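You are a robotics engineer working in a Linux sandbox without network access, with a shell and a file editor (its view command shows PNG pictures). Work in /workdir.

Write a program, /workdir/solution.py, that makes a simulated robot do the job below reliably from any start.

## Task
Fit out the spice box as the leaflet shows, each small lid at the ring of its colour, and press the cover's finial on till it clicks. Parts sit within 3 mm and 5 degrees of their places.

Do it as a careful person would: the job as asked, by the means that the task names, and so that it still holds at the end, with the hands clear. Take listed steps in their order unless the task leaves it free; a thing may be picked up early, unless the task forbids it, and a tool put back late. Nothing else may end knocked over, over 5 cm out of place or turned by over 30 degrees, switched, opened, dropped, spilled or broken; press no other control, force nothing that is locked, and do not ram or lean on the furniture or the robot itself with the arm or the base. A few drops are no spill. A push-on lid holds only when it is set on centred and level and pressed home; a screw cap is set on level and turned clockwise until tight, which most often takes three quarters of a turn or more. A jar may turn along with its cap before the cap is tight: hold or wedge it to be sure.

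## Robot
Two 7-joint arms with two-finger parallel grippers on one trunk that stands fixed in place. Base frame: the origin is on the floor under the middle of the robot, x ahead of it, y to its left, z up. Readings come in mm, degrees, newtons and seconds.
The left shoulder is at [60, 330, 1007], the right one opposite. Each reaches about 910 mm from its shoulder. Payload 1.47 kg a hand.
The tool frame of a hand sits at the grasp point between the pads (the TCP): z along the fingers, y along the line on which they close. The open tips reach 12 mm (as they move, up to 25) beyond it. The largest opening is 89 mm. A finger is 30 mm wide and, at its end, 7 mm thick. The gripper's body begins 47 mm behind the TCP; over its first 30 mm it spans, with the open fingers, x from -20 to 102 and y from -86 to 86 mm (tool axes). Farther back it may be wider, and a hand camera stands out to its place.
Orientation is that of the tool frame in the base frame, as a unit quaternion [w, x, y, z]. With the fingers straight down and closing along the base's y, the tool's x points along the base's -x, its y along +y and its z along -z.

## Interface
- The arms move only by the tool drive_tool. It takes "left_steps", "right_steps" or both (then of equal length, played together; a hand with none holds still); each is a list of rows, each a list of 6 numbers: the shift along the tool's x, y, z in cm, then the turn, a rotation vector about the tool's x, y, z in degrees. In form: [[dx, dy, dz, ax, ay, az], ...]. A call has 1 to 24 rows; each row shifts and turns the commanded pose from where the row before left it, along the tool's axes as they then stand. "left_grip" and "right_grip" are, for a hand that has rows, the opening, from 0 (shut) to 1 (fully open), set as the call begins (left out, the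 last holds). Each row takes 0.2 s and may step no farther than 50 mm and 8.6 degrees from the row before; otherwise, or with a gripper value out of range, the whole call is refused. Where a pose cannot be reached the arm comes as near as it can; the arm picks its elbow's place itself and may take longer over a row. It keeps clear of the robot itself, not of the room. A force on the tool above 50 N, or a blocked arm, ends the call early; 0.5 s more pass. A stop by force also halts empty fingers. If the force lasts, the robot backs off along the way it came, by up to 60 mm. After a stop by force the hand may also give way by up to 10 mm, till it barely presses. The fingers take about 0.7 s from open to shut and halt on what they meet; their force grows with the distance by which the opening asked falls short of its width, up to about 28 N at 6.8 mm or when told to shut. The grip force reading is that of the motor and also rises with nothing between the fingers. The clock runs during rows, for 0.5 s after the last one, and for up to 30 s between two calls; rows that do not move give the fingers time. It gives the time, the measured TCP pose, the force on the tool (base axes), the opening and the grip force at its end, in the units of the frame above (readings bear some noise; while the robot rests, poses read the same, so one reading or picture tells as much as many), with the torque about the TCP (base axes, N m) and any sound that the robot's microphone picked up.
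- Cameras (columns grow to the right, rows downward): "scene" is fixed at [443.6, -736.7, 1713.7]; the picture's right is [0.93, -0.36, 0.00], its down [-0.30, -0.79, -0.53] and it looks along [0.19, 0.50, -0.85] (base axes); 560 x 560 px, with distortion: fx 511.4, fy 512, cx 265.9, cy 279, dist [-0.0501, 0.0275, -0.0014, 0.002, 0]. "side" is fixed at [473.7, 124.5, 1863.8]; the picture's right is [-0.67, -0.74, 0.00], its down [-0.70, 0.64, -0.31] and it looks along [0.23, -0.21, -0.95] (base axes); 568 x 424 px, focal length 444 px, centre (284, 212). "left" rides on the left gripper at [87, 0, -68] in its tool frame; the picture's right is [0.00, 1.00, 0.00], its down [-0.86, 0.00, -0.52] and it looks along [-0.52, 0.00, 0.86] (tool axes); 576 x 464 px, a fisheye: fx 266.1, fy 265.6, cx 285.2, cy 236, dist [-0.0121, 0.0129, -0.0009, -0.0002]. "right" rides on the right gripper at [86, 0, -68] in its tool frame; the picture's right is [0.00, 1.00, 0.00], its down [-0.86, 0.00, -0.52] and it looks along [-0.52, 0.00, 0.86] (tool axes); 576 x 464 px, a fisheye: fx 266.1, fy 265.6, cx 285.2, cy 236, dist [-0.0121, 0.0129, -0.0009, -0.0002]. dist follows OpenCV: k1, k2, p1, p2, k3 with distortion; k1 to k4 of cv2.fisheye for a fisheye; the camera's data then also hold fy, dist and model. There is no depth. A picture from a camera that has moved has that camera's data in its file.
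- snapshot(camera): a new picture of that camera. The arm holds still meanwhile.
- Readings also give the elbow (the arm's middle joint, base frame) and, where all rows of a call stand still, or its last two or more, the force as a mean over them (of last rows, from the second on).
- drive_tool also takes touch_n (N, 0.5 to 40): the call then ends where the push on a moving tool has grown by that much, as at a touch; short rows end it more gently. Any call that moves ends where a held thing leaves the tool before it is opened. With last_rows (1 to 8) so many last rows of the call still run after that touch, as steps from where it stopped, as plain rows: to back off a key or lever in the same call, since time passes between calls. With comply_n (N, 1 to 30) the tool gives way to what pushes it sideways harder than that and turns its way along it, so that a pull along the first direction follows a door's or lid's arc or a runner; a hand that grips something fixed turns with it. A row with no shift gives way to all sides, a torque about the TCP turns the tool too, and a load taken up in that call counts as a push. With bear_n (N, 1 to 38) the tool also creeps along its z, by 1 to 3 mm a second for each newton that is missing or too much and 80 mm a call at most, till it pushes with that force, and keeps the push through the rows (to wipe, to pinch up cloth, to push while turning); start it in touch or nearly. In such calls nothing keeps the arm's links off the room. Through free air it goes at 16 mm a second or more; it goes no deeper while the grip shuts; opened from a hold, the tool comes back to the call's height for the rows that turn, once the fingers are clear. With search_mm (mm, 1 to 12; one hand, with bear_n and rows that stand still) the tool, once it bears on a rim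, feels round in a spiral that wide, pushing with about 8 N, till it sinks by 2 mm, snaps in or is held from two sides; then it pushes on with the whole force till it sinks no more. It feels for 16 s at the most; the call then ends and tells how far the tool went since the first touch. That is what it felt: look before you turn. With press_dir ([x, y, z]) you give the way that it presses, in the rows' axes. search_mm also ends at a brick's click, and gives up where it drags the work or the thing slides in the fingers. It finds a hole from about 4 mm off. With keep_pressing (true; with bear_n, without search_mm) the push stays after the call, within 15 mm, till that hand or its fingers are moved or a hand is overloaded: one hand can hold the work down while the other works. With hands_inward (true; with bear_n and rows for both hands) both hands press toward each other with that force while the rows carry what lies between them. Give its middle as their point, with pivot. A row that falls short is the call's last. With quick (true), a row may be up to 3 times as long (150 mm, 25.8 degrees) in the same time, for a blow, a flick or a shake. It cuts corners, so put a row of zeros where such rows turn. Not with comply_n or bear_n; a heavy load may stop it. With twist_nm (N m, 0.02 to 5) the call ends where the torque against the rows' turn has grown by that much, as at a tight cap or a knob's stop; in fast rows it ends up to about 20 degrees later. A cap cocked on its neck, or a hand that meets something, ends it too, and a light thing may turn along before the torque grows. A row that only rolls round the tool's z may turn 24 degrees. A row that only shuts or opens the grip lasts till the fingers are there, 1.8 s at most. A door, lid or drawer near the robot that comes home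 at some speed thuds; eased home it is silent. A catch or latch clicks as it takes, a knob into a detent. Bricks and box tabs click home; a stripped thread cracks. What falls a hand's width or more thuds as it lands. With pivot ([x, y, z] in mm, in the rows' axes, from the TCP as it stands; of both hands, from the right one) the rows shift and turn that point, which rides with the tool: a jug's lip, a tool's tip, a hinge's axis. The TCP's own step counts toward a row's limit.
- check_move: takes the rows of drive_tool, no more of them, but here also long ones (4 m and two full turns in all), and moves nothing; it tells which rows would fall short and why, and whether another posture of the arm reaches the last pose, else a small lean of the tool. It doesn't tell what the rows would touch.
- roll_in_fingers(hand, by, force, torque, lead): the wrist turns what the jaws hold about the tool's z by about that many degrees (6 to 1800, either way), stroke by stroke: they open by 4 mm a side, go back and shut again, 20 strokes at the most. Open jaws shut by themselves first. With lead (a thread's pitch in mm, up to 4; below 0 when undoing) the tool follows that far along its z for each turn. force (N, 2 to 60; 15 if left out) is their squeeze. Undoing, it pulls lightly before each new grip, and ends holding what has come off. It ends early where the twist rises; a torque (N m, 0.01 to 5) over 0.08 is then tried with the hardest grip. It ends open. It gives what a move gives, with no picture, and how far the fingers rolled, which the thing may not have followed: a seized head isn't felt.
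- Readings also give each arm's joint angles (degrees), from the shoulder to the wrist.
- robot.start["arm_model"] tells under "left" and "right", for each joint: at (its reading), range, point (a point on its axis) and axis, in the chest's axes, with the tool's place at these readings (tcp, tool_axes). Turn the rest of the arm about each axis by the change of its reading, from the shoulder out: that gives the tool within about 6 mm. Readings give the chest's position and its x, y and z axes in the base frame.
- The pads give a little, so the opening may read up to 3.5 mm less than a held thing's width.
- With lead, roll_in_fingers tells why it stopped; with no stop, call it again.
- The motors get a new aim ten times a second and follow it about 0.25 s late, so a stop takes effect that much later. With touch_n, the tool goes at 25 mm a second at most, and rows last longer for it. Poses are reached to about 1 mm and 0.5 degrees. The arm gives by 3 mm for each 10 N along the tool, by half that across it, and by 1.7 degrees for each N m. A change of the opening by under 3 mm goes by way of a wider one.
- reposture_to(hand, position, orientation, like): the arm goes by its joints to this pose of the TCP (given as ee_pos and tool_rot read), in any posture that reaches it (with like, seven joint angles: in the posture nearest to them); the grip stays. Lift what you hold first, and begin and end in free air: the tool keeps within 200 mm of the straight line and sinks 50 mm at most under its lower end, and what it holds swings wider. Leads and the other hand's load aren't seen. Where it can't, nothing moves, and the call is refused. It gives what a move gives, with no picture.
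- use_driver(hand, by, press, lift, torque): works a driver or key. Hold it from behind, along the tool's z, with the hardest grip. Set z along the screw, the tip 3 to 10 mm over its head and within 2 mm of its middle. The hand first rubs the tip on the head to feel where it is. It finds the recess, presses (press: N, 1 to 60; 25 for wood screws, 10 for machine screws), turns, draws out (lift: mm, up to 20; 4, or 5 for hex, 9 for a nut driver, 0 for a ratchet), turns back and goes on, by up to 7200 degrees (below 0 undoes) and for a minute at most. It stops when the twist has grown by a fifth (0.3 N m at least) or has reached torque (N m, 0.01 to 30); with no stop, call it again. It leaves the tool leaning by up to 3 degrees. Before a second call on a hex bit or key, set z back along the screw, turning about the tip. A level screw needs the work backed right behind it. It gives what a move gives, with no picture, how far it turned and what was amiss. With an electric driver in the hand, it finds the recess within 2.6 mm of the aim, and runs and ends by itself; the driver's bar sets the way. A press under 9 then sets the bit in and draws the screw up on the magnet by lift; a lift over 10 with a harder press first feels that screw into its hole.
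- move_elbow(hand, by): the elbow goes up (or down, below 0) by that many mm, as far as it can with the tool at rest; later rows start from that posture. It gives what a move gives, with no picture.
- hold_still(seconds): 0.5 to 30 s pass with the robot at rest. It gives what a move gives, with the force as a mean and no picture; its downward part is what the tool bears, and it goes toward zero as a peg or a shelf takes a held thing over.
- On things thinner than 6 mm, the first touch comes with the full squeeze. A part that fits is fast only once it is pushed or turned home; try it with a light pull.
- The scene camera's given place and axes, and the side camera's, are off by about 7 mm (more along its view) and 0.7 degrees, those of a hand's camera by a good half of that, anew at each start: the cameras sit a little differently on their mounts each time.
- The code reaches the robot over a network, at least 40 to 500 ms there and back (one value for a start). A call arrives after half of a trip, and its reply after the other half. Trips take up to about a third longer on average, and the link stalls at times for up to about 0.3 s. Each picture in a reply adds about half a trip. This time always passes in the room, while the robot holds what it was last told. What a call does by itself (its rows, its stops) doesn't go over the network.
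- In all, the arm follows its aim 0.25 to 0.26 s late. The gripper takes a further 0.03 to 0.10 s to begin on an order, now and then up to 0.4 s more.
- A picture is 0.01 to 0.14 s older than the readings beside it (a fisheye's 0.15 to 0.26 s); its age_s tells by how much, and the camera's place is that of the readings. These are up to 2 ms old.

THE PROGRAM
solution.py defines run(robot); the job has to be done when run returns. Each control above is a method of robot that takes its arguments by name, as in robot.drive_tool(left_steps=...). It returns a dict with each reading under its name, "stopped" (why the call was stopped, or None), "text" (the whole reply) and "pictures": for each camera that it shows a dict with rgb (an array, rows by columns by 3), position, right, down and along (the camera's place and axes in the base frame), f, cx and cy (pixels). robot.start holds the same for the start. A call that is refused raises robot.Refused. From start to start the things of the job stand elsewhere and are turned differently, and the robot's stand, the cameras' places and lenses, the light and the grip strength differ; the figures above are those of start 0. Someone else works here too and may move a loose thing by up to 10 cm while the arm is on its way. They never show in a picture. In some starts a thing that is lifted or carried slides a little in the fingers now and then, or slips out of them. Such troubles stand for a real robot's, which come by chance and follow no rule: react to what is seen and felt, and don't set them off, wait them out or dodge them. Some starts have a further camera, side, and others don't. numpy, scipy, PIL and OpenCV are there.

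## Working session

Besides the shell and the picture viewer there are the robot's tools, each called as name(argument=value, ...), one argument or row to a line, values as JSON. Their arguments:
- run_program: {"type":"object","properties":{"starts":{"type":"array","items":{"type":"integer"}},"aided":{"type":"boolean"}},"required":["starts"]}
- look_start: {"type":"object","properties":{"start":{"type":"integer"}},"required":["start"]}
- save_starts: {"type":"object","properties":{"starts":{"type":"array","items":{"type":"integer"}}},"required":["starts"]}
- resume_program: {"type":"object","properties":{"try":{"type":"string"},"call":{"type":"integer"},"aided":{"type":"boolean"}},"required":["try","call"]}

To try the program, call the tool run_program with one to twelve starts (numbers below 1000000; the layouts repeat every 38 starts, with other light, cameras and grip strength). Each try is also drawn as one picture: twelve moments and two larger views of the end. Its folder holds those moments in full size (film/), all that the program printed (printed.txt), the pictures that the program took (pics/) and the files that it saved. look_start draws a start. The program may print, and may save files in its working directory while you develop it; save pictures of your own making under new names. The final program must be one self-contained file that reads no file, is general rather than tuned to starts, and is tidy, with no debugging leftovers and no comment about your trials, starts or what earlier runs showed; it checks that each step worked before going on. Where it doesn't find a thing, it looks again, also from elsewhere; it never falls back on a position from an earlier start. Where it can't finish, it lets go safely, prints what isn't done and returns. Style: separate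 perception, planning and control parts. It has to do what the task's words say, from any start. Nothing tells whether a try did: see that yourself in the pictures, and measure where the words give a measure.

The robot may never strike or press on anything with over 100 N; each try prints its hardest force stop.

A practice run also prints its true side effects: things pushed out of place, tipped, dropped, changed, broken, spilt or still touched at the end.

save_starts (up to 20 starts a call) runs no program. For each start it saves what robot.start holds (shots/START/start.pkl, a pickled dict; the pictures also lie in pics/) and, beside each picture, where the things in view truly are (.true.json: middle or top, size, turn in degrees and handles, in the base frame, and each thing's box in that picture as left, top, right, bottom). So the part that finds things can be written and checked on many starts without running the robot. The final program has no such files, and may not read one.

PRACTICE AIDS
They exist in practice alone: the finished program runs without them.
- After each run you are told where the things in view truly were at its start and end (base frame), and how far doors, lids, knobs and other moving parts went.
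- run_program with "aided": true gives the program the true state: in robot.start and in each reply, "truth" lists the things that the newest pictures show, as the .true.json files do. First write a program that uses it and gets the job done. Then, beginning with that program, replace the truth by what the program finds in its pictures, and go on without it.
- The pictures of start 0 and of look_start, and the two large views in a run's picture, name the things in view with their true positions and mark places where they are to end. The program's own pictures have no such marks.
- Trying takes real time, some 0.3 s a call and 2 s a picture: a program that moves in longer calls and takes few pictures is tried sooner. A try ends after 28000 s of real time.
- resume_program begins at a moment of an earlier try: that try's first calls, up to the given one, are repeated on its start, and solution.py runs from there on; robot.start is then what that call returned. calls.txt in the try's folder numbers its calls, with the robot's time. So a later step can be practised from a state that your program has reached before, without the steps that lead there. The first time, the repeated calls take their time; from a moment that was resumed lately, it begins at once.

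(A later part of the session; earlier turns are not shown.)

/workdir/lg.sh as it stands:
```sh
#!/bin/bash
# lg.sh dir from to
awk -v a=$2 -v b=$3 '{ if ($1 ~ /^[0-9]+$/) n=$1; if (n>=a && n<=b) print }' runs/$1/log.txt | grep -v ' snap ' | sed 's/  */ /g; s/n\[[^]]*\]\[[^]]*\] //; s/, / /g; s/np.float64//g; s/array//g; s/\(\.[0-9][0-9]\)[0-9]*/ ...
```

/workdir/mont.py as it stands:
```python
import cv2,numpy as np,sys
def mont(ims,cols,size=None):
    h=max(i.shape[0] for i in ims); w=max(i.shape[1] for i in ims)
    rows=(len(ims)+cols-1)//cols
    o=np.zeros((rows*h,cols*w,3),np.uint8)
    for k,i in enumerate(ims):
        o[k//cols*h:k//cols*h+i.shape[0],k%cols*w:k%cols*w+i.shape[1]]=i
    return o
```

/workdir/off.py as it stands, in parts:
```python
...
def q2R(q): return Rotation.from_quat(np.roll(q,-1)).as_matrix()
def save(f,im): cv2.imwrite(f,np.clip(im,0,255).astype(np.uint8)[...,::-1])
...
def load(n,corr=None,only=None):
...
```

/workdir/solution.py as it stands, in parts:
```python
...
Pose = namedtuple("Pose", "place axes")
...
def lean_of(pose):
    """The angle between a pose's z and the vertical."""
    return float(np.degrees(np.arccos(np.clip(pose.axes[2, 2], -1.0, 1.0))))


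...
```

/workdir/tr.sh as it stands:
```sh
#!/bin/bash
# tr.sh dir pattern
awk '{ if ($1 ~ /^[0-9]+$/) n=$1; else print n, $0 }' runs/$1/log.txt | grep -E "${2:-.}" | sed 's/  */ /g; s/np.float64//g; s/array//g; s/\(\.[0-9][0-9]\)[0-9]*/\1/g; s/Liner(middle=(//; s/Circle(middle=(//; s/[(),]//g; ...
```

run_program(
  starts=[211,10,18,28,21,30],
  aided=true,
)

```text
start 211: the program ran to its end; ended at 422 s after 250 calls; force stops 0; side effects: none; picture: runs/038_start211/film.png
truly, at the start (base frame, mm): spice box middle [769.0, -150.0, 755.0], turned -93.0 degrees; wooden liner middle [849.0, 116.0, 748.0], turned -79.0 degrees; spice cup middle [592.0, 266.0, 758.0], turned -76.0 degrees; white cup lid middle [664.0, -377.0, 753.0], turned -103.0 degrees; spice cup middle [570.0, 182.0, 758.0], turned -107.0 degrees; red cup lid middle [571.0, -482.0, 753.0], turned -98.0 degrees; spice cup middle [593.0, 84.0, 758.0], turned -84.0 degrees; orange cup lid middle [667.0, -543.0, 753.0], turned -62.0 degrees; spice cup middle [574.0, 11.0, 758.0], turned -69.0 degrees; yellow cup lid middle [573.0, -312.0, 753.0], turned -78.0 degrees; spice cup middle [687.0, 279.0, 758.0], turned -85.0 degrees; green cup lid middle [672.0, -451.0, 753.0], turned -81.0 degrees; spice cup middle [646.0, 183.0, 758.0], turned -98.0 degrees; blue cup lid middle [585.0, -587.0, 753.0], turned -76.0 degrees; spice cup middle [691.0, 69.0, 758.0], turned -72.0 degrees; purple cup lid middle [587.0, -387.0, 753.0], turned -84.0 degrees
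truly, at the end (base frame, mm): spice box middle [839.0, -103.0, 755.0], turned -69.0 degrees; wooden liner middle [838.0, -102.0, 752.0], turned -69.0 degrees; spice cup middle [592.0, 266.0, 758.0], turned -76.0 degrees; white cup lid middle [664.0, -377.0, 753.0], turned -103.0 degrees; spice cup middle [570.0, 182.0, 758.0], turned -107.0 degrees; red cup lid middle [571.0, -482.0, 753.0], turned -98.0 degrees; spice cup middle [593.0, 84.0, 758.0], turned -84.0 degrees; orange cup lid middle [667.0, -543.0, 753.0], turned -62.0 degrees; spice cup middle [574.0, 11.0, 758.0], turned -69.0 degrees; yellow cup lid middle [573.0, -312.0, 753.0], turned -78.0 degrees; spice cup middle [687.0, 279.0, 758.0], turned -85.0 degrees; green cup lid middle [672.0, -451.0, 753.0], turned -81.0 degrees; spice cup middle [646.0, 183.0, 758.0], turned -98.0 degrees; blue cup lid middle [585.0, -587.0, 753.0], turned -76.0 degrees; spice cup middle [691.0, 69.0, 758.0], turned -72.0 degrees; purple cup lid middle [587.0, -387.0, 753.0], turned -84.0 degrees
Trying again: the liner hangs askew in the fingers.
Trying again: the liner hangs askew in the fingers.
real 550 cpu 50 clock 422.0 calls 250

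start 10: the program ran to its end; ended at 348 s after 190 calls; force stops 0; side effects: none; picture: runs/038_start10/film.png
truly, at the start (base frame, mm): spice box middle [749.0, -154.0, 755.0], turned -90.0 degrees; wooden liner middle [839.0, 90.0, 748.0], turned -75.0 degrees; spice cup middle [585.0, 278.0, 758.0], turned -79.0 degrees; white cup lid middle [687.0, -374.0, 753.0], turned -110.0 degrees; spice cup middle [571.0, 180.0, 758.0], turned -80.0 degrees; red cup lid middle [586.0, -476.0, 753.0], turned -65.0 degrees; spice cup middle [582.0, 101.0, 758.0], turned -85.0 degrees; orange cup lid middle [662.0, -534.0, 753.0], turned -76.0 degrees; spice cup middle [583.0, -17.0, 758.0], turned -75.0 degrees; yellow cup lid middle [592.0, -290.0, 753.0], turned -110.0 degrees; spice cup middle [724.0, 288.0, 758.0], turned -113.0 degrees; green cup lid middle [665.0, -460.0, 753.0], turned -101.0 degrees; spice cup middle [656.0, 150.0, 758.0], turned -79.0 degrees; blue cup lid middle [580.0, -590.0, 753.0], turned -88.0 degrees; spice cup middle [659.0, 64.0, 758.0], turned -98.0 degrees; purple cup lid middle [570.0, -375.0, 753.0], turned -97.0 degrees
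truly, at the end (base frame, mm): spice box middle [804.0, -161.0, 755.0], turned -89.0 degrees; wooden liner middle [804.0, -161.0, 752.0], turned -88.0 degrees; spice cup middle [585.0, 278.0, 758.0], turned -79.0 degrees; white cup lid middle [687.0, -374.0, 753.0], turned -110.0 degrees; spice cup middle [571.0, 180.0, 758.0], turned -80.0 degrees; red cup lid middle [586.0, -476.0, 753.0], turned -65.0 degrees; spice cup middle [582.0, 101.0, 758.0], turned -85.0 degrees; orange cup lid middle [662.0, -534.0, 753.0], turned -76.0 degrees; spice cup middle [583.0, -17.0, 758.0], turned -75.0 degrees; yellow cup lid middle [592.0, -290.0, 753.0], turned -110.0 degrees; spice cup middle [724.0, 288.0, 758.0], turned -113.0 degrees; green cup lid middle [665.0, -460.0, 753.0], turned -101.0 degrees; spice cup middle [656.0, 150.0, 758.0], turned -79.0 degrees; blue cup lid middle [580.0, -590.0, 753.0], turned -88.0 degrees; spice cup middle [659.0, 64.0, 758.0], turned -98.0 degrees; purple cup lid middle [570.0, -375.0, 753.0], turned -97.0 degrees
real 443 cpu 40 clock 348.3 calls 190

start 18: the program ran to its end; ended at 402 s after 193 calls; force stops 0; side effects: none; picture: runs/038_start18/film.png
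truly, at the start (base frame, mm): spice box middle [731.0, -150.0, 755.0], turned -91.0 degrees; wooden liner middle [859.0, 151.0, 748.0], turned -85.0 degrees; spice cup middle [651.0, 310.0, 758.0], turned -115.0 degrees; white cup lid middle [696.0, -371.0, 753.0], turned -84.0 degrees; spice cup middle [565.0, 175.0, 758.0], turned -90.0 degrees; red cup lid middle [592.0, -460.0, 753.0], turned -89.0 degrees; spice cup middle [566.0, 72.0, 758.0], turned -88.0 degrees; orange cup lid middle [702.0, -594.0, 753.0], turned -92.0 degrees; spice cup middle [584.0, -7.0, 758.0], turned -91.0 degrees; yellow cup lid middle [568.0, -230.0, 753.0], turned -79.0 degrees; spice cup middle [701.0, 220.0, 758.0], turned -92.0 degrees; green cup lid middle [689.0, -468.0, 753.0], turned -74.0 degrees; spice cup middle [633.0, 178.0, 758.0], turned -82.0 degrees; blue cup lid middle [597.0, -588.0, 753.0], turned -113.0 degrees; spice cup middle [643.0, 101.0, 758.0], turned -98.0 degrees; purple cup lid middle [624.0, -386.0, 753.0], turned -70.0 degrees
truly, at the end (base frame, mm): spice box middle [805.0, -160.0, 755.0], turned -87.0 degrees; wooden liner middle [804.0, -160.0, 752.0], turned -86.0 degrees; spice cup middle [651.0, 310.0, 758.0], turned -115.0 degrees; white cup lid middle [696.0, -371.0, 753.0], turned -84.0 degrees; spice cup middle [565.0, 175.0, 758.0], turned -90.0 degrees; red cup lid middle [592.0, -460.0, 753.0], turned -89.0 degrees; spice cup middle [566.0, 72.0, 758.0], turned -88.0 degrees; orange cup lid middle [702.0, -594.0, 753.0], turned -92.0 degrees; spice cup middle [584.0, -7.0, 758.0], turned -91.0 degrees; yellow cup lid middle [568.0, -230.0, 753.0], turned -79.0 degrees; spice cup middle [701.0, 220.0, 758.0], turned -92.0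 degrees; green cup lid middle [689.0, -468.0, 753.0], turned -74.0 degrees; spice cup middle [633.0, 178.0, 758.0], turned -82.0 degrees; blue cup lid middle [597.0, -588.0, 753.0], turned -113.0 degrees; spice cup middle [643.0, 101.0, 758.0], turned -98.0 degrees; purple cup lid middle [624.0, -386.0, 753.0], turned -70.0 degrees
real 450 cpu 38 clock 401.5 calls 193

start 28: the program ran to its end; ended at 291 s after 174 calls; force stops 0; side effects: none; picture: runs/038_start28/film.png
truly, at the start (base frame, mm): spice box middle [819.0, -154.0, 755.0], turned -92.0 degrees; wooden liner middle [835.0, 146.0, 748.0], turned -62.0 degrees; spice cup middle [596.0, 306.0, 758.0], turned -92.0 degrees; white cup lid middle [651.0, -393.0, 753.0], turned -96.0 degrees; spice cup middle [591.0, 162.0, 758.0], turned -77.0 degrees; red cup lid middle [574.0, -483.0, 753.0], turned -101.0 degrees; spice cup middle [562.0, 92.0, 758.0], turned -86.0 degrees; orange cup lid middle [652.0, -583.0, 753.0], turned -80.0 degrees; spice cup middle [618.0, -110.0, 758.0], turned -118.0 degrees; yellow cup lid middle [567.0, -269.0, 753.0], turned -95.0 degrees; spice cup middle [648.0, 239.0, 758.0], turned -84.0 degrees; green cup lid middle [652.0, -469.0, 753.0], turned -90.0 degrees; spice cup middle [663.0, 156.0, 758.0], turned -90.0 degrees; blue cup lid middle [576.0, -599.0, 753.0], turned -82.0 degrees; spice cup middle [582.0, -20.0, 758.0], turned -107.0 degrees; purple cup lid middle [576.0, -363.0, 753.0], turned -91.0 degrees
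truly, at the end (base frame, mm): spice box middle [819.0, -154.0, 755.0], turned -92.0 degrees; wooden liner middle [818.0, -154.0, 752.0], turned -92.0 degrees; spice cup middle [596.0, 306.0, 758.0], turned -92.0 degrees; white cup lid middle [651.0, -393.0, 753.0], turned -96.0 degrees; spice cup middle [591.0, 162.0, 758.0], turned -77.0 degrees; red cup lid middle [574.0, -483.0, 753.0], turned -101.0 degrees; spice cup middle [562.0, 92.0, 758.0], turned -86.0 degrees; orange cup lid middle [652.0, -583.0, 753.0], turned -80.0 degrees; spice cup middle [881.0, -126.0, 762.0], turned -127.0 degrees; yellow cup lid middle [567.0, -269.0, 753.0], turned -95.0 degrees; spice cup middle [648.0, 239.0, 758.0], turned -84.0 degrees; green cup lid middle [652.0, -469.0, 753.0], turned -90.0 degrees; spice cup middle [663.0, 156.0, 758.0], turned -90.0 degrees; blue cup lid middle [576.0, -599.0, 753.0], turned -82.0 degrees; spice cup middle [582.0, -20.0, 758.0], turned -107.0 degrees; purple cup lid middle [576.0, -363.0, 753.0], turned -91.0 degrees
Trying again: the right arm can't get to [739. -50. 816.].
real 387 cpu 35 clock 291.3 calls 174

start 21: the program ran to its end; ended at 412 s after 245 calls; force stops 0; side effects: none; picture: runs/038_start21/film.png
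truly, at the start (base frame, mm): spice box middle [769.0, -150.0, 755.0], turned -93.0 degrees; wooden liner middle [849.0, 116.0, 748.0], turned -79.0 degrees; spice cup middle [592.0, 266.0, 758.0], turned -76.0 degrees; white cup lid middle [664.0, -377.0, 753.0], turned -103.0 degrees; spice cup middle [570.0, 182.0, 758.0], turned -107.0 degrees; red cup lid middle [571.0, -482.0, 753.0], turned -98.0 degrees; spice cup middle [593.0, 84.0, 758.0], turned -84.0 degrees; orange cup lid middle [667.0, -543.0, 753.0], turned -62.0 degrees; spice cup middle [574.0, 11.0, 758.0], turned -69.0 degrees; yellow cup lid middle [573.0, -312.0, 753.0], turned -78.0 degrees; spice cup middle [687.0, 279.0, 758.0], turned -85.0 degrees; green cup lid middle [672.0, -451.0, 753.0], turned -81.0 degrees; spice cup middle [646.0, 183.0, 758.0], turned -98.0 degrees; blue cup lid middle [585.0, -587.0, 753.0], turned -76.0 degrees; spice cup middle [691.0, 69.0, 758.0], turned -72.0 degrees; purple cup lid middle [587.0, -387.0, 753.0], turned -84.0 degrees
truly, at the end (base frame, mm): spice box middle [790.0, -181.0, 755.0], turned -93.0 degrees; wooden liner middle [790.0, -181.0, 752.0], turned -93.0 degrees; spice cup middle [592.0, 266.0, 758.0], turned -76.0 degrees; white cup lid middle [664.0, -377.0, 753.0], turned -103.0 degrees; spice cup middle [570.0, 182.0, 758.0], turned -107.0 degrees; red cup lid middle [571.0, -482.0, 753.0], turned -98.0 degrees; spice cup middle [593.0, 84.0, 758.0], turned -84.0 degrees; orange cup lid middle [667.0, -543.0, 753.0], turned -62.0 degrees; spice cup middle [574.0, 11.0, 758.0], turned -69.0 degrees; yellow cup lid middle [573.0, -312.0, 753.0], turned -78.0 degrees; spice cup middle [687.0, 279.0, 758.0], turned -85.0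 degrees; green cup lid middle [672.0, -451.0, 753.0], turned -81.0 degrees; spice cup middle [646.0, 183.0, 758.0], turned -98.0 degrees; blue cup lid middle [585.0, -587.0, 753.0], turned -76.0 degrees; spice cup middle [691.0, 69.0, 758.0], turned -72.0 degrees; purple cup lid middle [587.0, -387.0, 753.0], turned -84.0 degrees
Trying again: the cup is not where it was.
real 533 cpu 51 clock 412.2 calls 245

start 30: the program ran to its end; ended at 613 s after 342 calls; force stops 0; side effects: none; picture: runs/038_start30/film.png
truly, at the start (base frame, mm): spice box middle [797.0, -150.0, 755.0], turned -88.0 degrees; wooden liner middle [833.0, 121.0, 748.0], turned -70.0 degrees; spice cup middle [672.0, 325.0, 758.0], turned -76.0 degrees; white cup lid middle [675.0, -363.0, 753.0], turned -86.0 degrees; spice cup middle [573.0, 210.0, 758.0], turned -117.0 degrees; red cup lid middle [570.0, -470.0, 753.0], turned -81.0 degrees; spice cup middle [573.0, 86.0, 758.0], turned -89.0 degrees; orange cup lid middle [724.0, -594.0, 753.0], turned -83.0 degrees; spice cup middle [567.0, -92.0, 758.0], turned -94.0 degrees; yellow cup lid middle [590.0, -304.0, 753.0], turned -109.0 degrees; spice cup middle [653.0, 257.0, 758.0], turned -93.0 degrees; green cup lid middle [661.0, -497.0, 753.0], turned -100.0 degrees; spice cup middle [655.0, 182.0, 758.0], turned -83.0 degrees; blue cup lid middle [596.0, -579.0, 753.0], turned -95.0 degrees; spice cup middle [655.0, 85.0, 758.0], turned -79.0 degrees; purple cup lid middle [563.0, -375.0, 753.0], turned -87.0 degrees
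truly, at the end (base frame, mm): spice box middle [826.0, -120.0, 755.0], turned -88.0 degrees; wooden liner middle [826.0, -119.0, 752.0], turned -88.0 degrees; spice cup middle [672.0, 325.0, 758.0], turned -76.0 degrees; white cup lid middle [675.0, -363.0, 753.0], turned -86.0 degrees; spice cup middle [573.0, 210.0, 758.0], turned -117.0 degrees; red cup lid middle [570.0, -470.0, 753.0], turned -81.0 degrees; spice cup middle [573.0, 86.0, 758.0], turned -89.0 degrees; orange cup lid middle [724.0, -594.0, 753.0], turned -83.0 degrees; spice cup middle [567.0, -92.0, 758.0], turned -94.0 degrees; yellow cup lid middle [590.0, -304.0, 753.0], turned -109.0 degrees; spice cup middle [653.0, 257.0, 758.0], turned -93.0 degrees; green cup lid middle [661.0, -497.0, 753.0], turned -100.0 degrees; spice cup middle [655.0, 182.0, 758.0], turned -83.0 degrees; blue cup lid middle [596.0, -579.0, 753.0], turned -95.0 degrees; spice cup middle [655.0, 85.0, 758.0], turned -79.0 degrees; purple cup lid middle [563.0, -375.0, 753.0], turned -87.0 degrees
Trying again: a part has slipped out of the fingers.
Trying again: a part has slipped out of the fingers.
real 734 cpu 92 clock 612.7 calls 342
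```

```bash
cd /workdir && for s in 211 10 18 28 21 30; do echo == $s; ./tr.sh 038_start$s 'TROUBLE|DROP|box|liner gap' 130 | awk '!/box \[.*score=[0-9.]*$/' | head -24; done
```

```text
== 211
31 box [768.43 -149.76 771.1] score=0.68 -1.89
39 DROP pushed [768.43 -149.76 771.1] [850. -195. 771.1]
46 box [801.01 -244.4  771.1] score=0.72 -7.03
67 draw box [801.01 -244.4 771.1] [771.01 -199.4 761.1] 165.0
79 box [771.51 -191.63 771.1] score=0.68 -5.6
95 TROUBLE seat_liner the liner hangs askew in the fingers 184.8
112 box [839.2  -101.97 771.1] score=0.69 22.13
127 TROUBLE seat_liner the liner hangs askew in the fingers 232.3
144 box [838.88 -101.96 771.1] score=0.67 22.08
169 liner gap -0.2 [-0.93 0.  -0.3] [-0.29 -0.1  -0.64]
== 10
31 box [748.3  -154.05 769.43] score=0.80 0.66
40 DROP pushed [748.3 -154.05 769.43] [850. -195. 769.43]
47 box [848.5  -195.06 769.43] score=0.77 1.35
68 draw box [848.5 -195.06 769.43] [803.5 -165.06 759.43] 165.0
80 box [803.83 -160.96 769.43] score=0.80 2.25
102 liner gap -0.3 [0.12 -0.68 -0.17] [-0.19 -0.1  -0.4]
== 18
31 box [731.32 -149.56 769.15] score=0.73 -0.49
40 DROP pushed [731.32 -149.56 769.15] [850. -195. 769.15]
47 box [850.99 -192.89 769.15] score=0.70 3.18
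68 draw box [850.99 -192.89 769.15] [805.99 -162.89 759.15] 165.0
80 box [804.87 -160.  769.15] score=0.72 4.08
105 liner gap -0.79 [-0.78 -0.22 -0.52] [-0.45 -0.27 -0.22]
== 28
31 box [818.09 -153.22 770.65] score=0.55 -0.88
39 TROUBLE seat_liner the right arm can't get to [739. -50. 816.] 81.1
63 box [818.11 -153.68 770.65] score=0.55 -0.89
89 liner gap -0.18 [-0.83 -0.52 -0.09] [-0.34 -0.1  -1.]
== 21
31 box [768.3  -149.85 770.07] score=0.74 -2.03
39 DROP pushed [768.3 -149.85 770.07] [850. -195. 770.07]
46 box [848.18 -197.25 770.07] score=0.69 -3.87
67 draw box [848.18 -197.25 770.07] [788.18 -182.25 760.07] 165.0
79 box [789.65 -181.17 770.07] score=0.74 -2.78
101 liner gap -0.76 [-0.03 0.79 -0.39] [-0.19 -0.11 -0.12]
174 TROUBLE fit_next the cup is not where it was 304.5
== 30
31 box [796.22 -149.75 770.72] score=0.77 2.82
39 DROP pushed [796.22 -149.75 770.72] [870. -120. 770.72]
46 box [868.56 -121.54 770.72] score=0.74 2.76
67 draw box [868.56 -121.54 770.72] [823.56 -121.54 760.72] 158.0
79 box [825.77 -119.94 770.72] score=0.77 2.94
94 TROUBLE seat_liner a part has slipped out of the fingers [793. 10.2 836.1] 184.3
108 box [825.9  -119.77 770.72] score=0.76 3.02
128 liner gap -0.61 [-0.58 0.25 -0.37] [-0.22 -0.03 -0.3]
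199 TROUBLE fit_next a part has slipped out of the fingers [716.5 -58.8 839.5] 355.2
```

```bash
cd /workdir && ./lg.sh 038_start211 36 125 140 | grep -v "# part\|# liner L"
```

```text
36 73.9 r 15 {'grip': 0.0} [652.8 -86.9 818.2] F [0.0 0.3 0.1] o 0.0 17.4 [ 2 42 30 90 -38 51 77] 
37 76.5 r 10 {'touch_n': 4} [655.6 -85.9 774.6] F [-0.3 -0.4 0.2] o 0.0 18.0 [ 4 46 27 89 -40 47 79] 
38 81.5 r 22 {'touch_n': 20} [743.1 -136.1 776.9] F [-0.6 1.5 0.1] o 0.0 17.7 [ 3 58 25 66 -37 55 65] 
39 83.0 r 4 [739.4 -134.4 816.4] F [0.4 -0.6 -0.4] o 0.0 17.5 [ 2 55 28 67 -37 58 65] 
 # DROP pushed [ 768.43 -149.76 771.1 ] [ 850. -195. 771.1]
40 86.8 r 16 {'grip': 1.0} [467.6 -478.3 1018.3] F [0.1 -0.5 0.2] o 88.8 0.1 [-23 -31 2 151 10 24 -14] 
41 91.0 l 18 {'grip': 1.0} [721.2 -109.3 896.5] F [-0.1 -0.4 0.8] o 88.6 0.1 [ 9 56 40 68 -52 34 26] 
 # box Circle(middle=([ 801.65 -244.73 771.1 ]) score=0.73)
44 94.8 l 7 {'grip': 1.0} [724.7 -163.5 835.1] F [-0.2 0.3 -0.7] o 88.6 0.0 [ 14 74 48 50 -47 35 -3] 
 # box Circle(middle=([ 801.01 -244.4  771.1 ]) score=0.72) -7.03
47 99.2 l 11 {'grip': 1.0} [770.7 138.5 898.0] F [0.4 0.4 1.0] o 88.6 0.2 [-14 43 36 89 -50 24 32] 
 # liner_pose 8 0.05 [850.07 116.51 756.41] 0.42
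50 103.4 l 5 {'grip': 1.0} [770.0 138.4 829.3] F [0.0 -0.1 -0.4] o 88.6 0.1 [-10 49 29 88 -55 18 37] 
 # liner_pose 8 0.04 [849.56 116.54 756.85] 0.18
53 108.8 l 13 {'grip': 1.0} [660.5 -216.3 881.0] F [-0.2 0.2 -0.7] o 88.6 0.1 [ 20 62 40 60 -52 36 24] 
56 112.0 l 5 {'grip': 1.0} [572.2 -259.9 877.5] F [0.8 0.5 0.3] o 88.6 0.2 [ 21 55 39 76 -59 26 34] 
59 115.6 l 7 {'grip': 1.0} [697.5 -125.1 880.4] F [0.3 -0.5 0.7] o 88.6 0.0 [ 10 54 36 75 -54 26 31] 
62 118.8 l 5 {'grip': 1.0} [586.2 -150.2 877.0] F [0.7 0.0 -0.5] o 88.6 0.0 [ 16 39 25 98 -75 7 59] 
63 120.2 l 4 {'grip': 1.0} [535.1 -103.1 943.4] F [-0.7 -0.6 -0.2] o 88.6 0.1 [ 5 21 34 116 -64 5 51] 
64 121.7 l 0 [536.1 -102.5 942.7] F [0.3 0.4 0.0] o 88.6 0.1 [ 29 17 10 121 -29 -1 24] 
65 123.2 l 5 [588.2 -152.6 878.2] F [0.0 0.0 -0.1] o 88.6 0.1 [ 37 35 2 104 -30 -3 26] 
 # draw box [ 801.01 -244.4 771.1 ] [ 771.01 -199.4 761.1 ] 165.0
68 134.1 l 20 {'grip': 1.0} [429.4 522.6 1018.2] F [0.5 -0.3 -0.5] o 88.6 0.1 [ 10 -43 -39 152 -39 33 19] 
69 137.8 r 15 {'grip': 0.0} [773.3 -181.9 811.6] F [-0.1 0.0 -0.3] o 0.0 15.4 [ -1 54 21 70 -24 46 18] 
70 140.0 r 8 {'touch_n': 4} [771.7 -183.1 780.9] F [-0.1 0.0 -0.4] o 0.0 16.0 [ -1 56 20 71 -25 42 18] 
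71 143.9 r 17 {'touch_n': 20} [732.6 -119.8 780.2] F [1.3 -2.2 2.3] o 0.0 15.0 [ 4 51 18 80 -27 38 27] 
72 145.3 r 4 [730.9 -119.1 809.9] F [0.4 -0.2 0.2] o 0.0 15.0 [ 4 48 19 80 -26 41 26] 
73 149.3 r 17 {'grip': 1.0} [468.4 -478.9 1020.3] F [0.1 0.5 0.5] o 88.7 0.0 [-20 -31 -1 151 8 24 -12] 
74 153.5 l 18 {'grip': 1.0} [722.3 -108.6 896.1] F [0.3 0.2 0.0] o 88.6 0.1 [34 49 -1 71 2 24 -1] 
 # box Circle(middle=([ 772.03 -191.76 771.1 ]) score=0.65)
77 157.3 l 7 {'grip': 1.0} [725.3 -134.5 834.9] F [-0.3 0.6 0.1] o 88.6 0.1 [ 26 60 13 63 3 24 -24] 
 # box Circle(middle=([ 771.51 -191.63 771.1 ]) score=0.68) -5.6
80 161.8 l 11 {'grip': 1.0} [772.7 138.0 894.7] F [-0.1 -1.4 -0.3] o 88.6 0.1 [20 37 -6 92 9 16 -6] 
 # liner_pose 8 0.07 [849.82 116.49 756.36] 0.41
83 166.0 l 5 {'grip': 1.0} [770.9 137.8 830.4] F [-0.5 0.7 -0.7] o 88.6 0.1 [19 44 -4 92 10 9 -8] 
 # liner_pose 8 0.04 [849.33 116.55 756.78] 0.19
86 171.1 l 10 {'grip': 0.94} [810.2 149.6 794.3] F [0.8 -0.3 0.0] o 83.9 0.1 [-15 62 36 82 3 6 -49] 
87 172.8 l 6 {'touch_n': 4} [812.8 147.5 771.0] F [-0.7 -0.1 0.1] o 83.9 0.0 [-14 65 36 80 2 5 -50] 
88 173.8 l 2 [812.6 148.4 770.8] F [0.2 0.0 -1.0] o 83.9 0.1 [-15 66 37 80 2 5 -51] 
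89 175.3 l 1 {'grip': 0.0} [812.3 148.4 772.1] F [0.8 2.4 3.0] o 60.4 22.4 [-15 66 37 80 2 4 -51] 
90 177.5 l 8 [813.3 147.2 832.9] F [0.4 0.8 -1.5] o 60.2 21.5 [-15 58 36 83 3 9 -48] 
 # liner_pose 8 0.08 [848.58 116.23 815.87] 1.3
93 183.4 l 15 [745.0 -150.8 839.4] F [0.3 -0.4 -1.4] o 58.8 18.9 [ 17 68 29 60 0 15 -37] 
 # TROUBLE seat_liner the liner hangs askew in the fingers 184.8
96 189.4 l 18 [812.5 149.3 790.3] F [-0.1 -0.1 -1.2] o 58.6 18.3 [-15 63 37 81 0 6 -48] 
97 191.1 l 6 {'touch_n': 4} [812.3 147.8 777.1] F [-1.3 0.5 1.8] o 58.6 18.4 [-15 65 37 81 0 5 -49] row 5 (left hand): the force on the tool
98 192.2 l 1 {'grip': 0.94} [811.8 148.7 777.2] F [-0.4 -0.6 -0.1] o 84.4 0.1 [-15 65 37 81 0 5 -49] 
99 193.6 l 4 [812.5 146.6 902.8] F [0.8 0.4 0.2] o 84.4 0.0 [-16 50 37 83 2 15 -43] 
100 194.4 r 1 [468.4 -478.6 1020.3] F [-0.5 0.1 -0.2] o 88.7 0.1 [-20 -31 -1 151 8 24 -12] 
101 196.2 l 6 {'grip': 1.0} [733.6 166.6 895.5] F [-0.6 0.5 0.0] o 88.8 0.1 [ 14 29 0 105 0 11 0] 
 # liner_pose 8 0.07 [844.23 115.38 756.19] 0.46
104 200.6 l 6 {'grip': 1.0} [766.5 138.1 830.0] F [-0.6 0.1 0.2] o 88.8 0.0 [15 43 0 94 0 8 0] 
 # liner_pose 8 0.09 [843.64 115.45 756.69] 0.6
107 205.5 l 10 {'grip': 1.0} [718.9 -111.6 894.0] F [1.3 0.1 -0.7] o 88.8 0.1 [32 49 3 72 -5 25 3] 
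 # box Circle(middle=([ 840.02 -102.36 771.1 ]) score=0.67)
110 209.2 l 7 {'grip': 1.0} [786.2 -48.7 835.4] F [-0.6 0.0 0.1] o 88.8 0.1 [ 17 63 16 59 -2 26 -21] 
 # box Circle(middle=([ 839.2  -101.97 771.1 ]) score=0.69) 22.13
113 213.3 l 9 {'grip': 1.0} [769.2 138.1 893.1] F [-0.9 -0.3 -0.3] o 88.8 0.0 [15 37 0 93 0 16 0] 
 # liner_pose 8 0.07 [844.12 115.43 756.22] 0.56
116 217.6 l 5 {'grip': 1.0} [766.7 136.1 831.7] F [-0.3 0.7 0.0] o 88.8 0.1 [16 43 0 94 0 8 0] 
 # liner_pose 8 0.07 [843.73 115.21 756.63] 0.58
119 222.2 l 9 {'grip': 0.94} [811.7 152.2 793.4] F [0.1 -0.2 -0.7] o 84.2 0.1 [-20 66 43 79 -8 12 -49] 
120 224.1 l 6 {'touch_n': 4} [809.1 149.4 770.5] F [0.3 -0.3 0.3] o 84.2 0.1 [-20 69 43 78 -9 11 -50] 
121 225.0 l 2 [809.9 149.9 770.6] F [-0.9 -0.4 -0.6] o 84.2 0.0 [-20 69 43 78 -9 10 -50] 
122 226.0 l 2 [809.9 150.0 770.6] F [-0.2 0.1 0.1] o 84.2 0.0 [-20 69 43 78 -9 10 -50] 
123 227.0 l 2 [810.1 150.1 770.7] F [-0.9 -0.1 -0.9] o 84.2 0.1 [-20 69 43 78 -9 11 -50] 
124 228.7 l 1 {'grip': 0.0} [809.9 150.2 771.9] F [0.9 -0.5 3.1] o 60.3 22.3 [-20 69 42 79 -9 10 -50] 
125 230.9 l 8 [810.3 151.0 836.1] F [1.3 0.0 -2.2] o 59.8 21.4 [-21 61 44 81 -8 14 -47] 
```

```bash
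cd /workdir && ./lg.sh 038_start211 125 172 140 | grep -v "# part\|# liner L"; ls runs/038_start211/pics/*left.png | xargs -n1 basename | tr '\n' ' '; python3 - <<'E'
from off import *
V=load('038_start211')
ks=[k for k in V if V[k].opening<70]
print(ks)
save('v/a.png',np.vstack([np.hstack([V[k].image for k in ks[:3]]),np.hstack([V[k].image for k in ks[3:6]])]))
E
```

```text
125 230.9 l 8 [810.3 151.0 836.1] F [1.3 0.0 -2.2] o 59.8 21.4 [-21 61 44 81 -8 14 -47] 
 # liner_pose 7 0.33 [841.02 117.41 810.75] 6.32
 # TROUBLE seat_liner the liner hangs askew in the fingers 232.3
128 234.9 l 6 [810.0 150.8 789.6] F [0.2 -0.6 -2.0] o 58.9 18.3 [-20 67 43 79 -8 12 -50] 
129 236.6 l 6 {'touch_n': 4} [810.3 149.5 775.6] F [0.3 0.5 -0.1] o 58.9 18.3 [-20 69 43 79 -9 10 -50] row 5 (left hand): the force on the t
130 237.7 l 1 {'grip': 0.94} [810.3 149.5 775.5] F [-0.4 0.2 -0.5] o 84.0 0.0 [-20 69 43 79 -9 10 -50] 
131 239.1 l 4 [809.2 151.3 903.1] F [0.8 -0.7 -0.7] o 84.0 0.1 [-23 54 46 82 -6 20 -45] 
132 239.9 r 1 [468.3 -478.5 1020.3] F [0.5 -0.5 -0.2] o 88.7 0.0 [-20 -31 -1 151 8 24 -12] 
133 241.9 l 7 {'grip': 1.0} [730.1 168.6 894.9] F [-0.4 0.3 0.3] o 89.1 0.0 [ 10 29 4 106 -8 11 6] 
 # liner_pose 8 0.08 [840.03 115.07 756.26] 0.43
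136 246.1 l 6 {'grip': 1.0} [761.4 137.4 831.3] F [0.6 -0.4 0.5] o 89.1 0.1 [12 42 4 95 -8 8 6] 
 # liner_pose 8 0.05 [839.46 114.96 756.8 ] 0.13
139 250.9 l 10 {'grip': 1.0} [721.6 -111.6 894.3] F [0.2 -0.6 0.3] o 89.1 0.1 [ 28 50 8 70 -11 26 6] 
 # box Circle(middle=([ 840.14 -102.24 771.1 ]) score=0.65)
142 254.7 l 7 {'grip': 1.0} [785.9 -48.5 833.9] F [-0.4 0.4 0.4] o 89.1 0.1 [ 15 63 20 59 -8 26 -18] 
 # box Circle(middle=([ 838.88 -101.96 771.1 ]) score=0.67) 22.08
145 258.8 l 9 {'grip': 1.0} [770.9 139.3 896.6] F [0.2 0.3 -0.2] o 89.1 0.0 [12 37 4 92 -6 16 4] 
 # liner_pose 8 0.06 [840.02 115. 756.29] 0.4
148 263.1 l 5 {'grip': 1.0} [760.9 135.0 831.0] F [0.4 -0.8 -0.2] o 89.1 0.0 [12 42 3 95 -7 8 5] 
 # liner_pose 8 0.04 [839.36 114.89 756.72] 0.16
151 267.7 l 9 {'grip': 0.94} [810.5 152.8 790.7] F [0.2 0.8 0.3] o 83.8 0.0 [-24 70 48 77 -15 16 -50] 
152 269.5 l 6 {'touch_n': 4} [807.3 152.7 770.3] F [-0.1 -0.1 -0.3] o 83.8 0.1 [-23 72 48 77 -16 15 -51] 
153 270.5 l 2 [808.2 151.6 770.6] F [0.6 0.1 1.0] o 83.8 0.0 [-23 72 47 76 -16 15 -50] 
154 271.4 l 2 [808.0 151.3 770.6] F [0.5 -0.2 -0.2] o 83.8 0.1 [-23 72 47 77 -16 14 -50] 
155 272.4 l 2 [807.8 152.4 771.5] F [-0.7 -0.4 0.4] o 83.8 0.1 [-23 72 48 77 -16 15 -50] 
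156 273.4 l 2 [807.7 152.4 770.5] F [-0.5 0.5 -0.2] o 83.8 0.0 [-23 72 47 77 -16 15 -51] 
157 275.1 l 1 {'grip': 0.0} [808.7 152.5 772.4] F [-0.1 -0.8 2.8] o 59.9 22.3 [-23 72 47 77 -16 15 -50] 
158 277.3 l 8 [806.8 153.8 834.8] F [0.7 -0.1 -1.8] o 59.8 21.7 [-25 64 49 80 -14 18 -48] 
 # liner_pose 8 0.09 [835.83 117.4 818.67] 0.31
161 282.5 l 12 [799.8 -80.1 840.9] F [0.3 0.4 -1.6] o 59.8 21.1 [28 65 1 58 -6 11 5] 
 # liner_pose 8 0.05 [ 839.83 -102.93 823.38] 1.03
164 286.3 l 5 [798.1 -78.5 808.9] F [1.0 0.0 -1.6] o 59.8 21.3 [28 68 0 59 -6 7 6] 
165 287.3 l 2 [797.5 -78.5 809.2] F [-0.2 -0.1 -1.5] o 59.8 21.3 [29 68 0 59 -5 6 6] 
166 288.3 l 2 [798.3 -79.6 808.8] F [1.0 -0.4 -1.1] o 59.8 21.6 [29 68 0 58 -6 7 6] 
167 291.5 l 13 {'touch_n': 4} [797.8 -79.0 777.2] F [0.9 -0.1 -0.9] o 59.1 20.7 [28 73 0 55 -6 6 6] 
 # liner_pose 8 0.08 [ 837.95 -101.96 760.8 ] 0.3
 # liner gap -0.2 (([-0.93 0.  -0.3 ]) ([-0.29 -0.1  -0.64]))
170 295.0 l 1 {'grip': 0.94} [797.9 -79.0 776.9] F [0.2 0.3 -0.9] o 83.8 0.0 [28 73 0 55 -6 6 6] 
171 296.9 l 7 {'grip': 1.0} [767.1 -62.1 894.2] F [-0.4 -0.8 0.5] o 88.8 0.1 [27 53 4 65 -5 27 3] 
000_left.png 009_left.png 013_left.png 017_left.png 020_left.png 024_left.png 028_left.png 031_left.png 035_left.png 039_left.png 056_left.png 060_left.png 063_left.png 067_left.png 071_left.png 074_left.png 078_left.png 085_left.png 097_left.png 100_left.png 104_left.png 107_left.png 115_left.png 119_left.png 128_left.png 131_left.png 135_left.png 138_left.png 141_left.png 145_left.png 155_left.png 164_left.png 167_left.png 170_left.png 173_left.png 177_left.png 180_left.png 191_left.png 194_left.png 201_left.png 205_left.png 209_left.png 211_left.png [92, 95, 127, 160, 163, 169, 236, 242, 248]
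```

View /workdir/v/a.png

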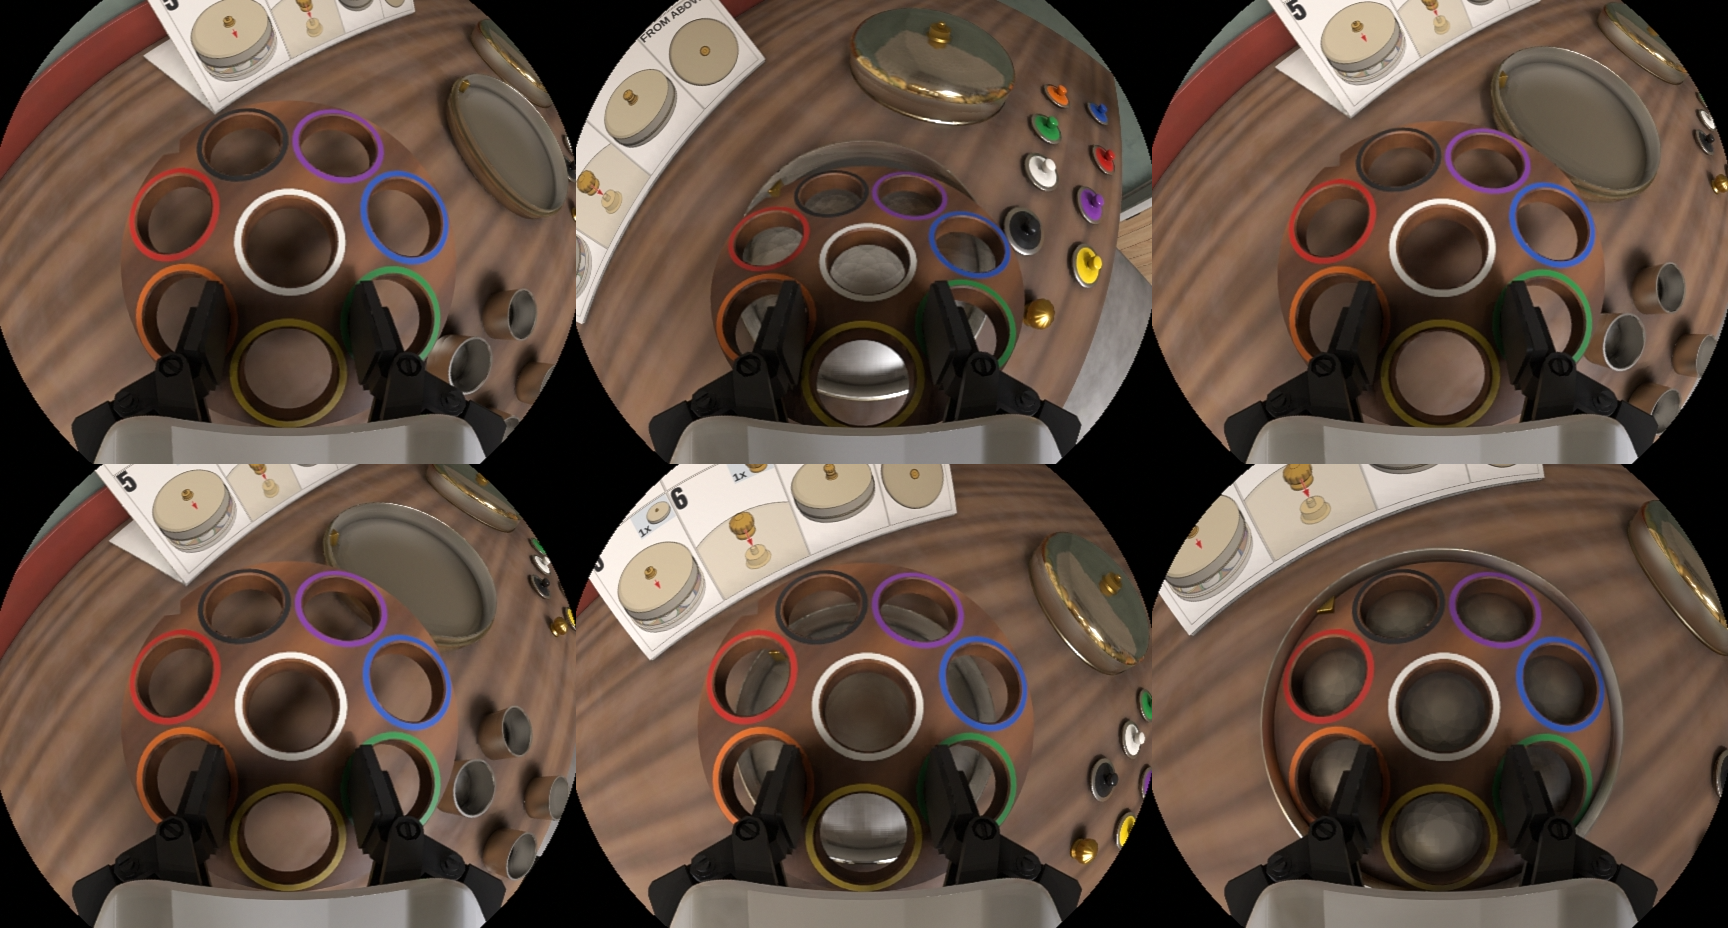

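```bash
cd /workdir && cat > t31.py <<'E'
from off import *
import re
for d in sorted(glob.glob('runs/0*')):
    if not os.path.exists(d+'/log.txt') or not os.path.exists(d+'/solution.py'): continue
    s=open(d+'/solution.py').read()
    if '1.04 * middles' not in s: continue
    seqs=[];cur=None
    try: shots=pickle.load(open(d+'/shots.pkl','rb'))[2]
    except Exception: shots=[]
    for l in open(d+'/log.txt'):
        m=re.match(r'(\d+) ([\d.]+) l .* o ([\d.]+) ([\d.]+)',l)
        if m:
            o,f=float(m[3]),float(m[4])
            if 55<o<64 and "'grip': 0.0" in l: cur=[int(m[1]),f,o]; seqs.append(cur)
            elif cur and 0<=o<64: cur.append(o)
            else: cur=None
        elif cur and 'TROUBLE' in l: cur.append(l.split('liner',1)[1][:22])
    for c in seqs:
        t=[180-lean_of(Pose(0,q2R(x[5][1]))) for x in shots if x[1]=='left' and c[0]<x[0]<c[0]+9 and x[4]<64]
        print(d[5:],'tilt',round(t[0]) if t else '?',*c[1:9])
E
python3 t31.py
```

```text
019_start1 tilt 42 27.4 61.3 61.3 61.3 61.3 61.3 61.3
019_start2 tilt 42 27.4 60.8 60.8 60.4 60.4 60.4 60.4 60.4
019_start28 tilt ? 25.2 60.5 59.8  (Pose(place=array([83 59.8
019_start28 tilt ? 25.6 60.3 59.9  (Pose(place=array([83 59.9
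019_start28 tilt 50 25.3 60.6 60.6 60.6 60.6 60.6 60.6 60.6
019_start3 tilt 42 23.5 60.8 60.8 60.8 60.8 60.8 60.8
019_start4 tilt 42 28.1 60.7 60.7 60.7 60.7 60.7 60.7 60.7
019_start5 tilt 42 27.4 60.3 60.3 60.3 60.3 60.3 60.3
024_start28 tilt 50 25.7 59.7 59.7 59.7 59.7 59.7 59.7 59.4
024_start3 tilt 42 23.3 60.8 60.8 60.8 60.8 60.8
024_start4 tilt 42 27.6 61.1 61.1 61.1 61.1 61.1 61.1 61.1
024_start5 tilt 42 27.1 60.0 59.5 59.5 59.5 59.5 59.5 59.5
026_start10 tilt ? 24.1 60.4 60.4 60.4
026_start10 tilt ? 23.9 61.4 61.4 61.4 61.4
026_start10 tilt 42 23.6 60.3 60.3 60.3 60.3 60.3 60.3
026_start11 tilt 42 27.6 60.3 60.3 60.3 60.3 60.3 60.3 60.3
026_start12 tilt ? 28.0 60.3 60.3 60.3 60.3 60.3
026_start13 tilt 46 27.1 60.4 60.4 60.4 60.4 60.4 60.4 60.4
026_start6 tilt 42 27.4 60.4 60.4 60.4 60.4 60.4 60.4 60.4
026_start7 tilt ? 27.7 60.8 0.2  a part has slipped ou 0.2
026_start7 tilt 42 27.6 60.7 60.7 60.7 60.7 60.7 60.7
026_start8 tilt 42 27.6 61.1 61.1 61.1 61.1 61.1
026_start9 tilt 42 21.3 60.1 60.1 60.1 60.1 60.1 60.1
027_start13 tilt 46 26.7 60.8 60.8 60.8 60.8 60.8 60.8 60.7
027_start5 tilt 42 27.9 61.3 60.7 60.7 60.7 60.7 60.7 60.7
027_start7 tilt 42 27.4 60.5 60.5 60.5 60.5 60.5 60.5
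030_start14 tilt 42 22.9 60.2 60.2 60.2 60.2 60.2
030_start15 tilt 42 26.2 60.5 60.5 60.5 60.5 60.5 59.9
030_start16 tilt 42 23.1 60.0 60.0 60.0 60.0 60.0 60.0 60.0
030_start17 tilt 43 26.2 61.2 61.2 61.2 61.2 61.2 61.2
030_start18 tilt 42 26.1 60.2 60.2 60.2 60.2 60.2 60.2 60.2
030_start19 tilt 42 27.3 60.9 60.9 60.9 60.9 60.9 60.9 60.9
030_start20 tilt 46 21.8 60.4 60.4 60.4 60.4 60.4 60.4 60.4
032_start21 tilt 42 27.1 60.8 60.8 60.8 60.8 60.8
032_start22 tilt 42 25.8 61.1 61.1 61.1 61.1 61.1 61.1 61.1
032_start23 tilt 42 27.4 61.5 61.5 61.5 61.5 61.5 61.5 61.5
032_start24 tilt 46 27.3 60.9 60.9 60.9 60.9 60.9 60.9
032_start25 tilt 46 26.4 60.3 60.3 60.3 60.3 60.3 60.3
032_start26 tilt 42 27.9 60.9 60.9 60.9 60.9 60.9 60.4 60.4
032_start27 tilt 42 27.6 60.9 60.9 59.8 59.8 59.8 59.8
032_start29 tilt 42 27.4 60.3 60.3 60.2 60.2 60.2 60.2 60.2
032_start30 tilt 42 27.1 60.3 60.3 60.3 60.3 60.3 60.3
032_start31 tilt 42 22.7 60.4 60.4 60.4 60.4 60.4 60.4 60.4
033_start32 tilt 46 27.2 60.9 60.3 60.3 60.3 60.3 60.3 60.3
033_start33 tilt 42 22.7 60.7 60.7 60.7 60.7 60.7 60.7 60.7
033_start34 tilt 42 27.5 60.6 60.6 60.6 60.6 60.6 60.6
033_start35 tilt 46 27.6 60.9 60.4 60.4 60.4 60.4 60.4 60.4
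034_start0 tilt 42 27.8 60.7 60.7 59.9 59.9 59.6
034_start12 tilt 42 27.8 60.5 60.2 60.2 60.2 60.2 60.2 60.2
034_start2 tilt ? 27.4 60.7 60.7 60.7
034_start2 tilt 42 27.9 60.8 60.8 60.8 60.8 60.8 60.8 60.5
034_start32 tilt 46 28.0 60.7 60.4 60.4 60.4 60.4
034_start36 tilt 42 20.3 61.2 61.2 61.2 61.2
034_start37 tilt 42 23.0 60.9 60.9 60.9 60.7 60.7 60.7 60.7
034_start5 tilt ? 27.4 60.4 60.4
034_start5 tilt 42 26.6 60.6 60.4 60.4 60.4 60.4 60.4 60.4
034_start9 tilt 42 21.5 60.5 59.9 59.9 59.9 59.9 59.9
035_start1 tilt 43 27.3 60.6 60.6 60.6 60.6 60.6 60.6
035_start10 tilt ? 24.0 60.9 0.0  a part has slipped ou 0.0
035_start10 tilt 42 23.4 60.5 60.5 60.5 60.5 60.5 60.5 60.5
035_start12 tilt 42 27.2 59.9 59.1 58.5  the liner does not go 58.2 58.2
035_start13 tilt 46 26.0 60.3 59.9 59.9 59.9 59.9
035_start28 tilt 50 25.5 60.4 59.9 59.9 59.9 59.9 59.9 59.7
035_start3 tilt 42 23.4 60.9 60.9 60.9 60.9 60.9 60.9 60.9
035_start4 tilt 42 28.3 61.1 61.1 61.1 61.1 61.1 61.1 61.1
035_start6 tilt 42 27.5 60.5 60.5 60.5 60.5 60.5 60.5
035_start8 tilt 42 27.4 60.9 60.9 60.9 60.9 60.9
038_start10 tilt 46 23.5 60.7 60.7 60.7 60.7 60.7 59.9
038_start18 tilt 46 25.6 60.4 60.4 60.4 60.4 60.4 60.4 60.4
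038_start21 tilt 46 27.8 60.6 60.6 60.6 60.6 60.6
038_start211 tilt 46 22.4 60.4 60.2 58.8  the liner hangs askew 58.6 58.6
038_start211 tilt 46 22.3 60.3 59.8  the liner hangs askew 58.9 58.9
038_start211 tilt 46 22.3 59.9 59.8 59.8 59.8 59.8 59.8 59.1
038_start28 tilt 50 26.0 59.9 59.9 59.9 59.9 59.9 59.9 59.9
038_start30 tilt 46 27.6 60.1 60.1 0.0  a part has slipped ou 0.0
038_start30 tilt 46 27.4 60.5 60.5 60.5 60.5 60.5 60.5
```

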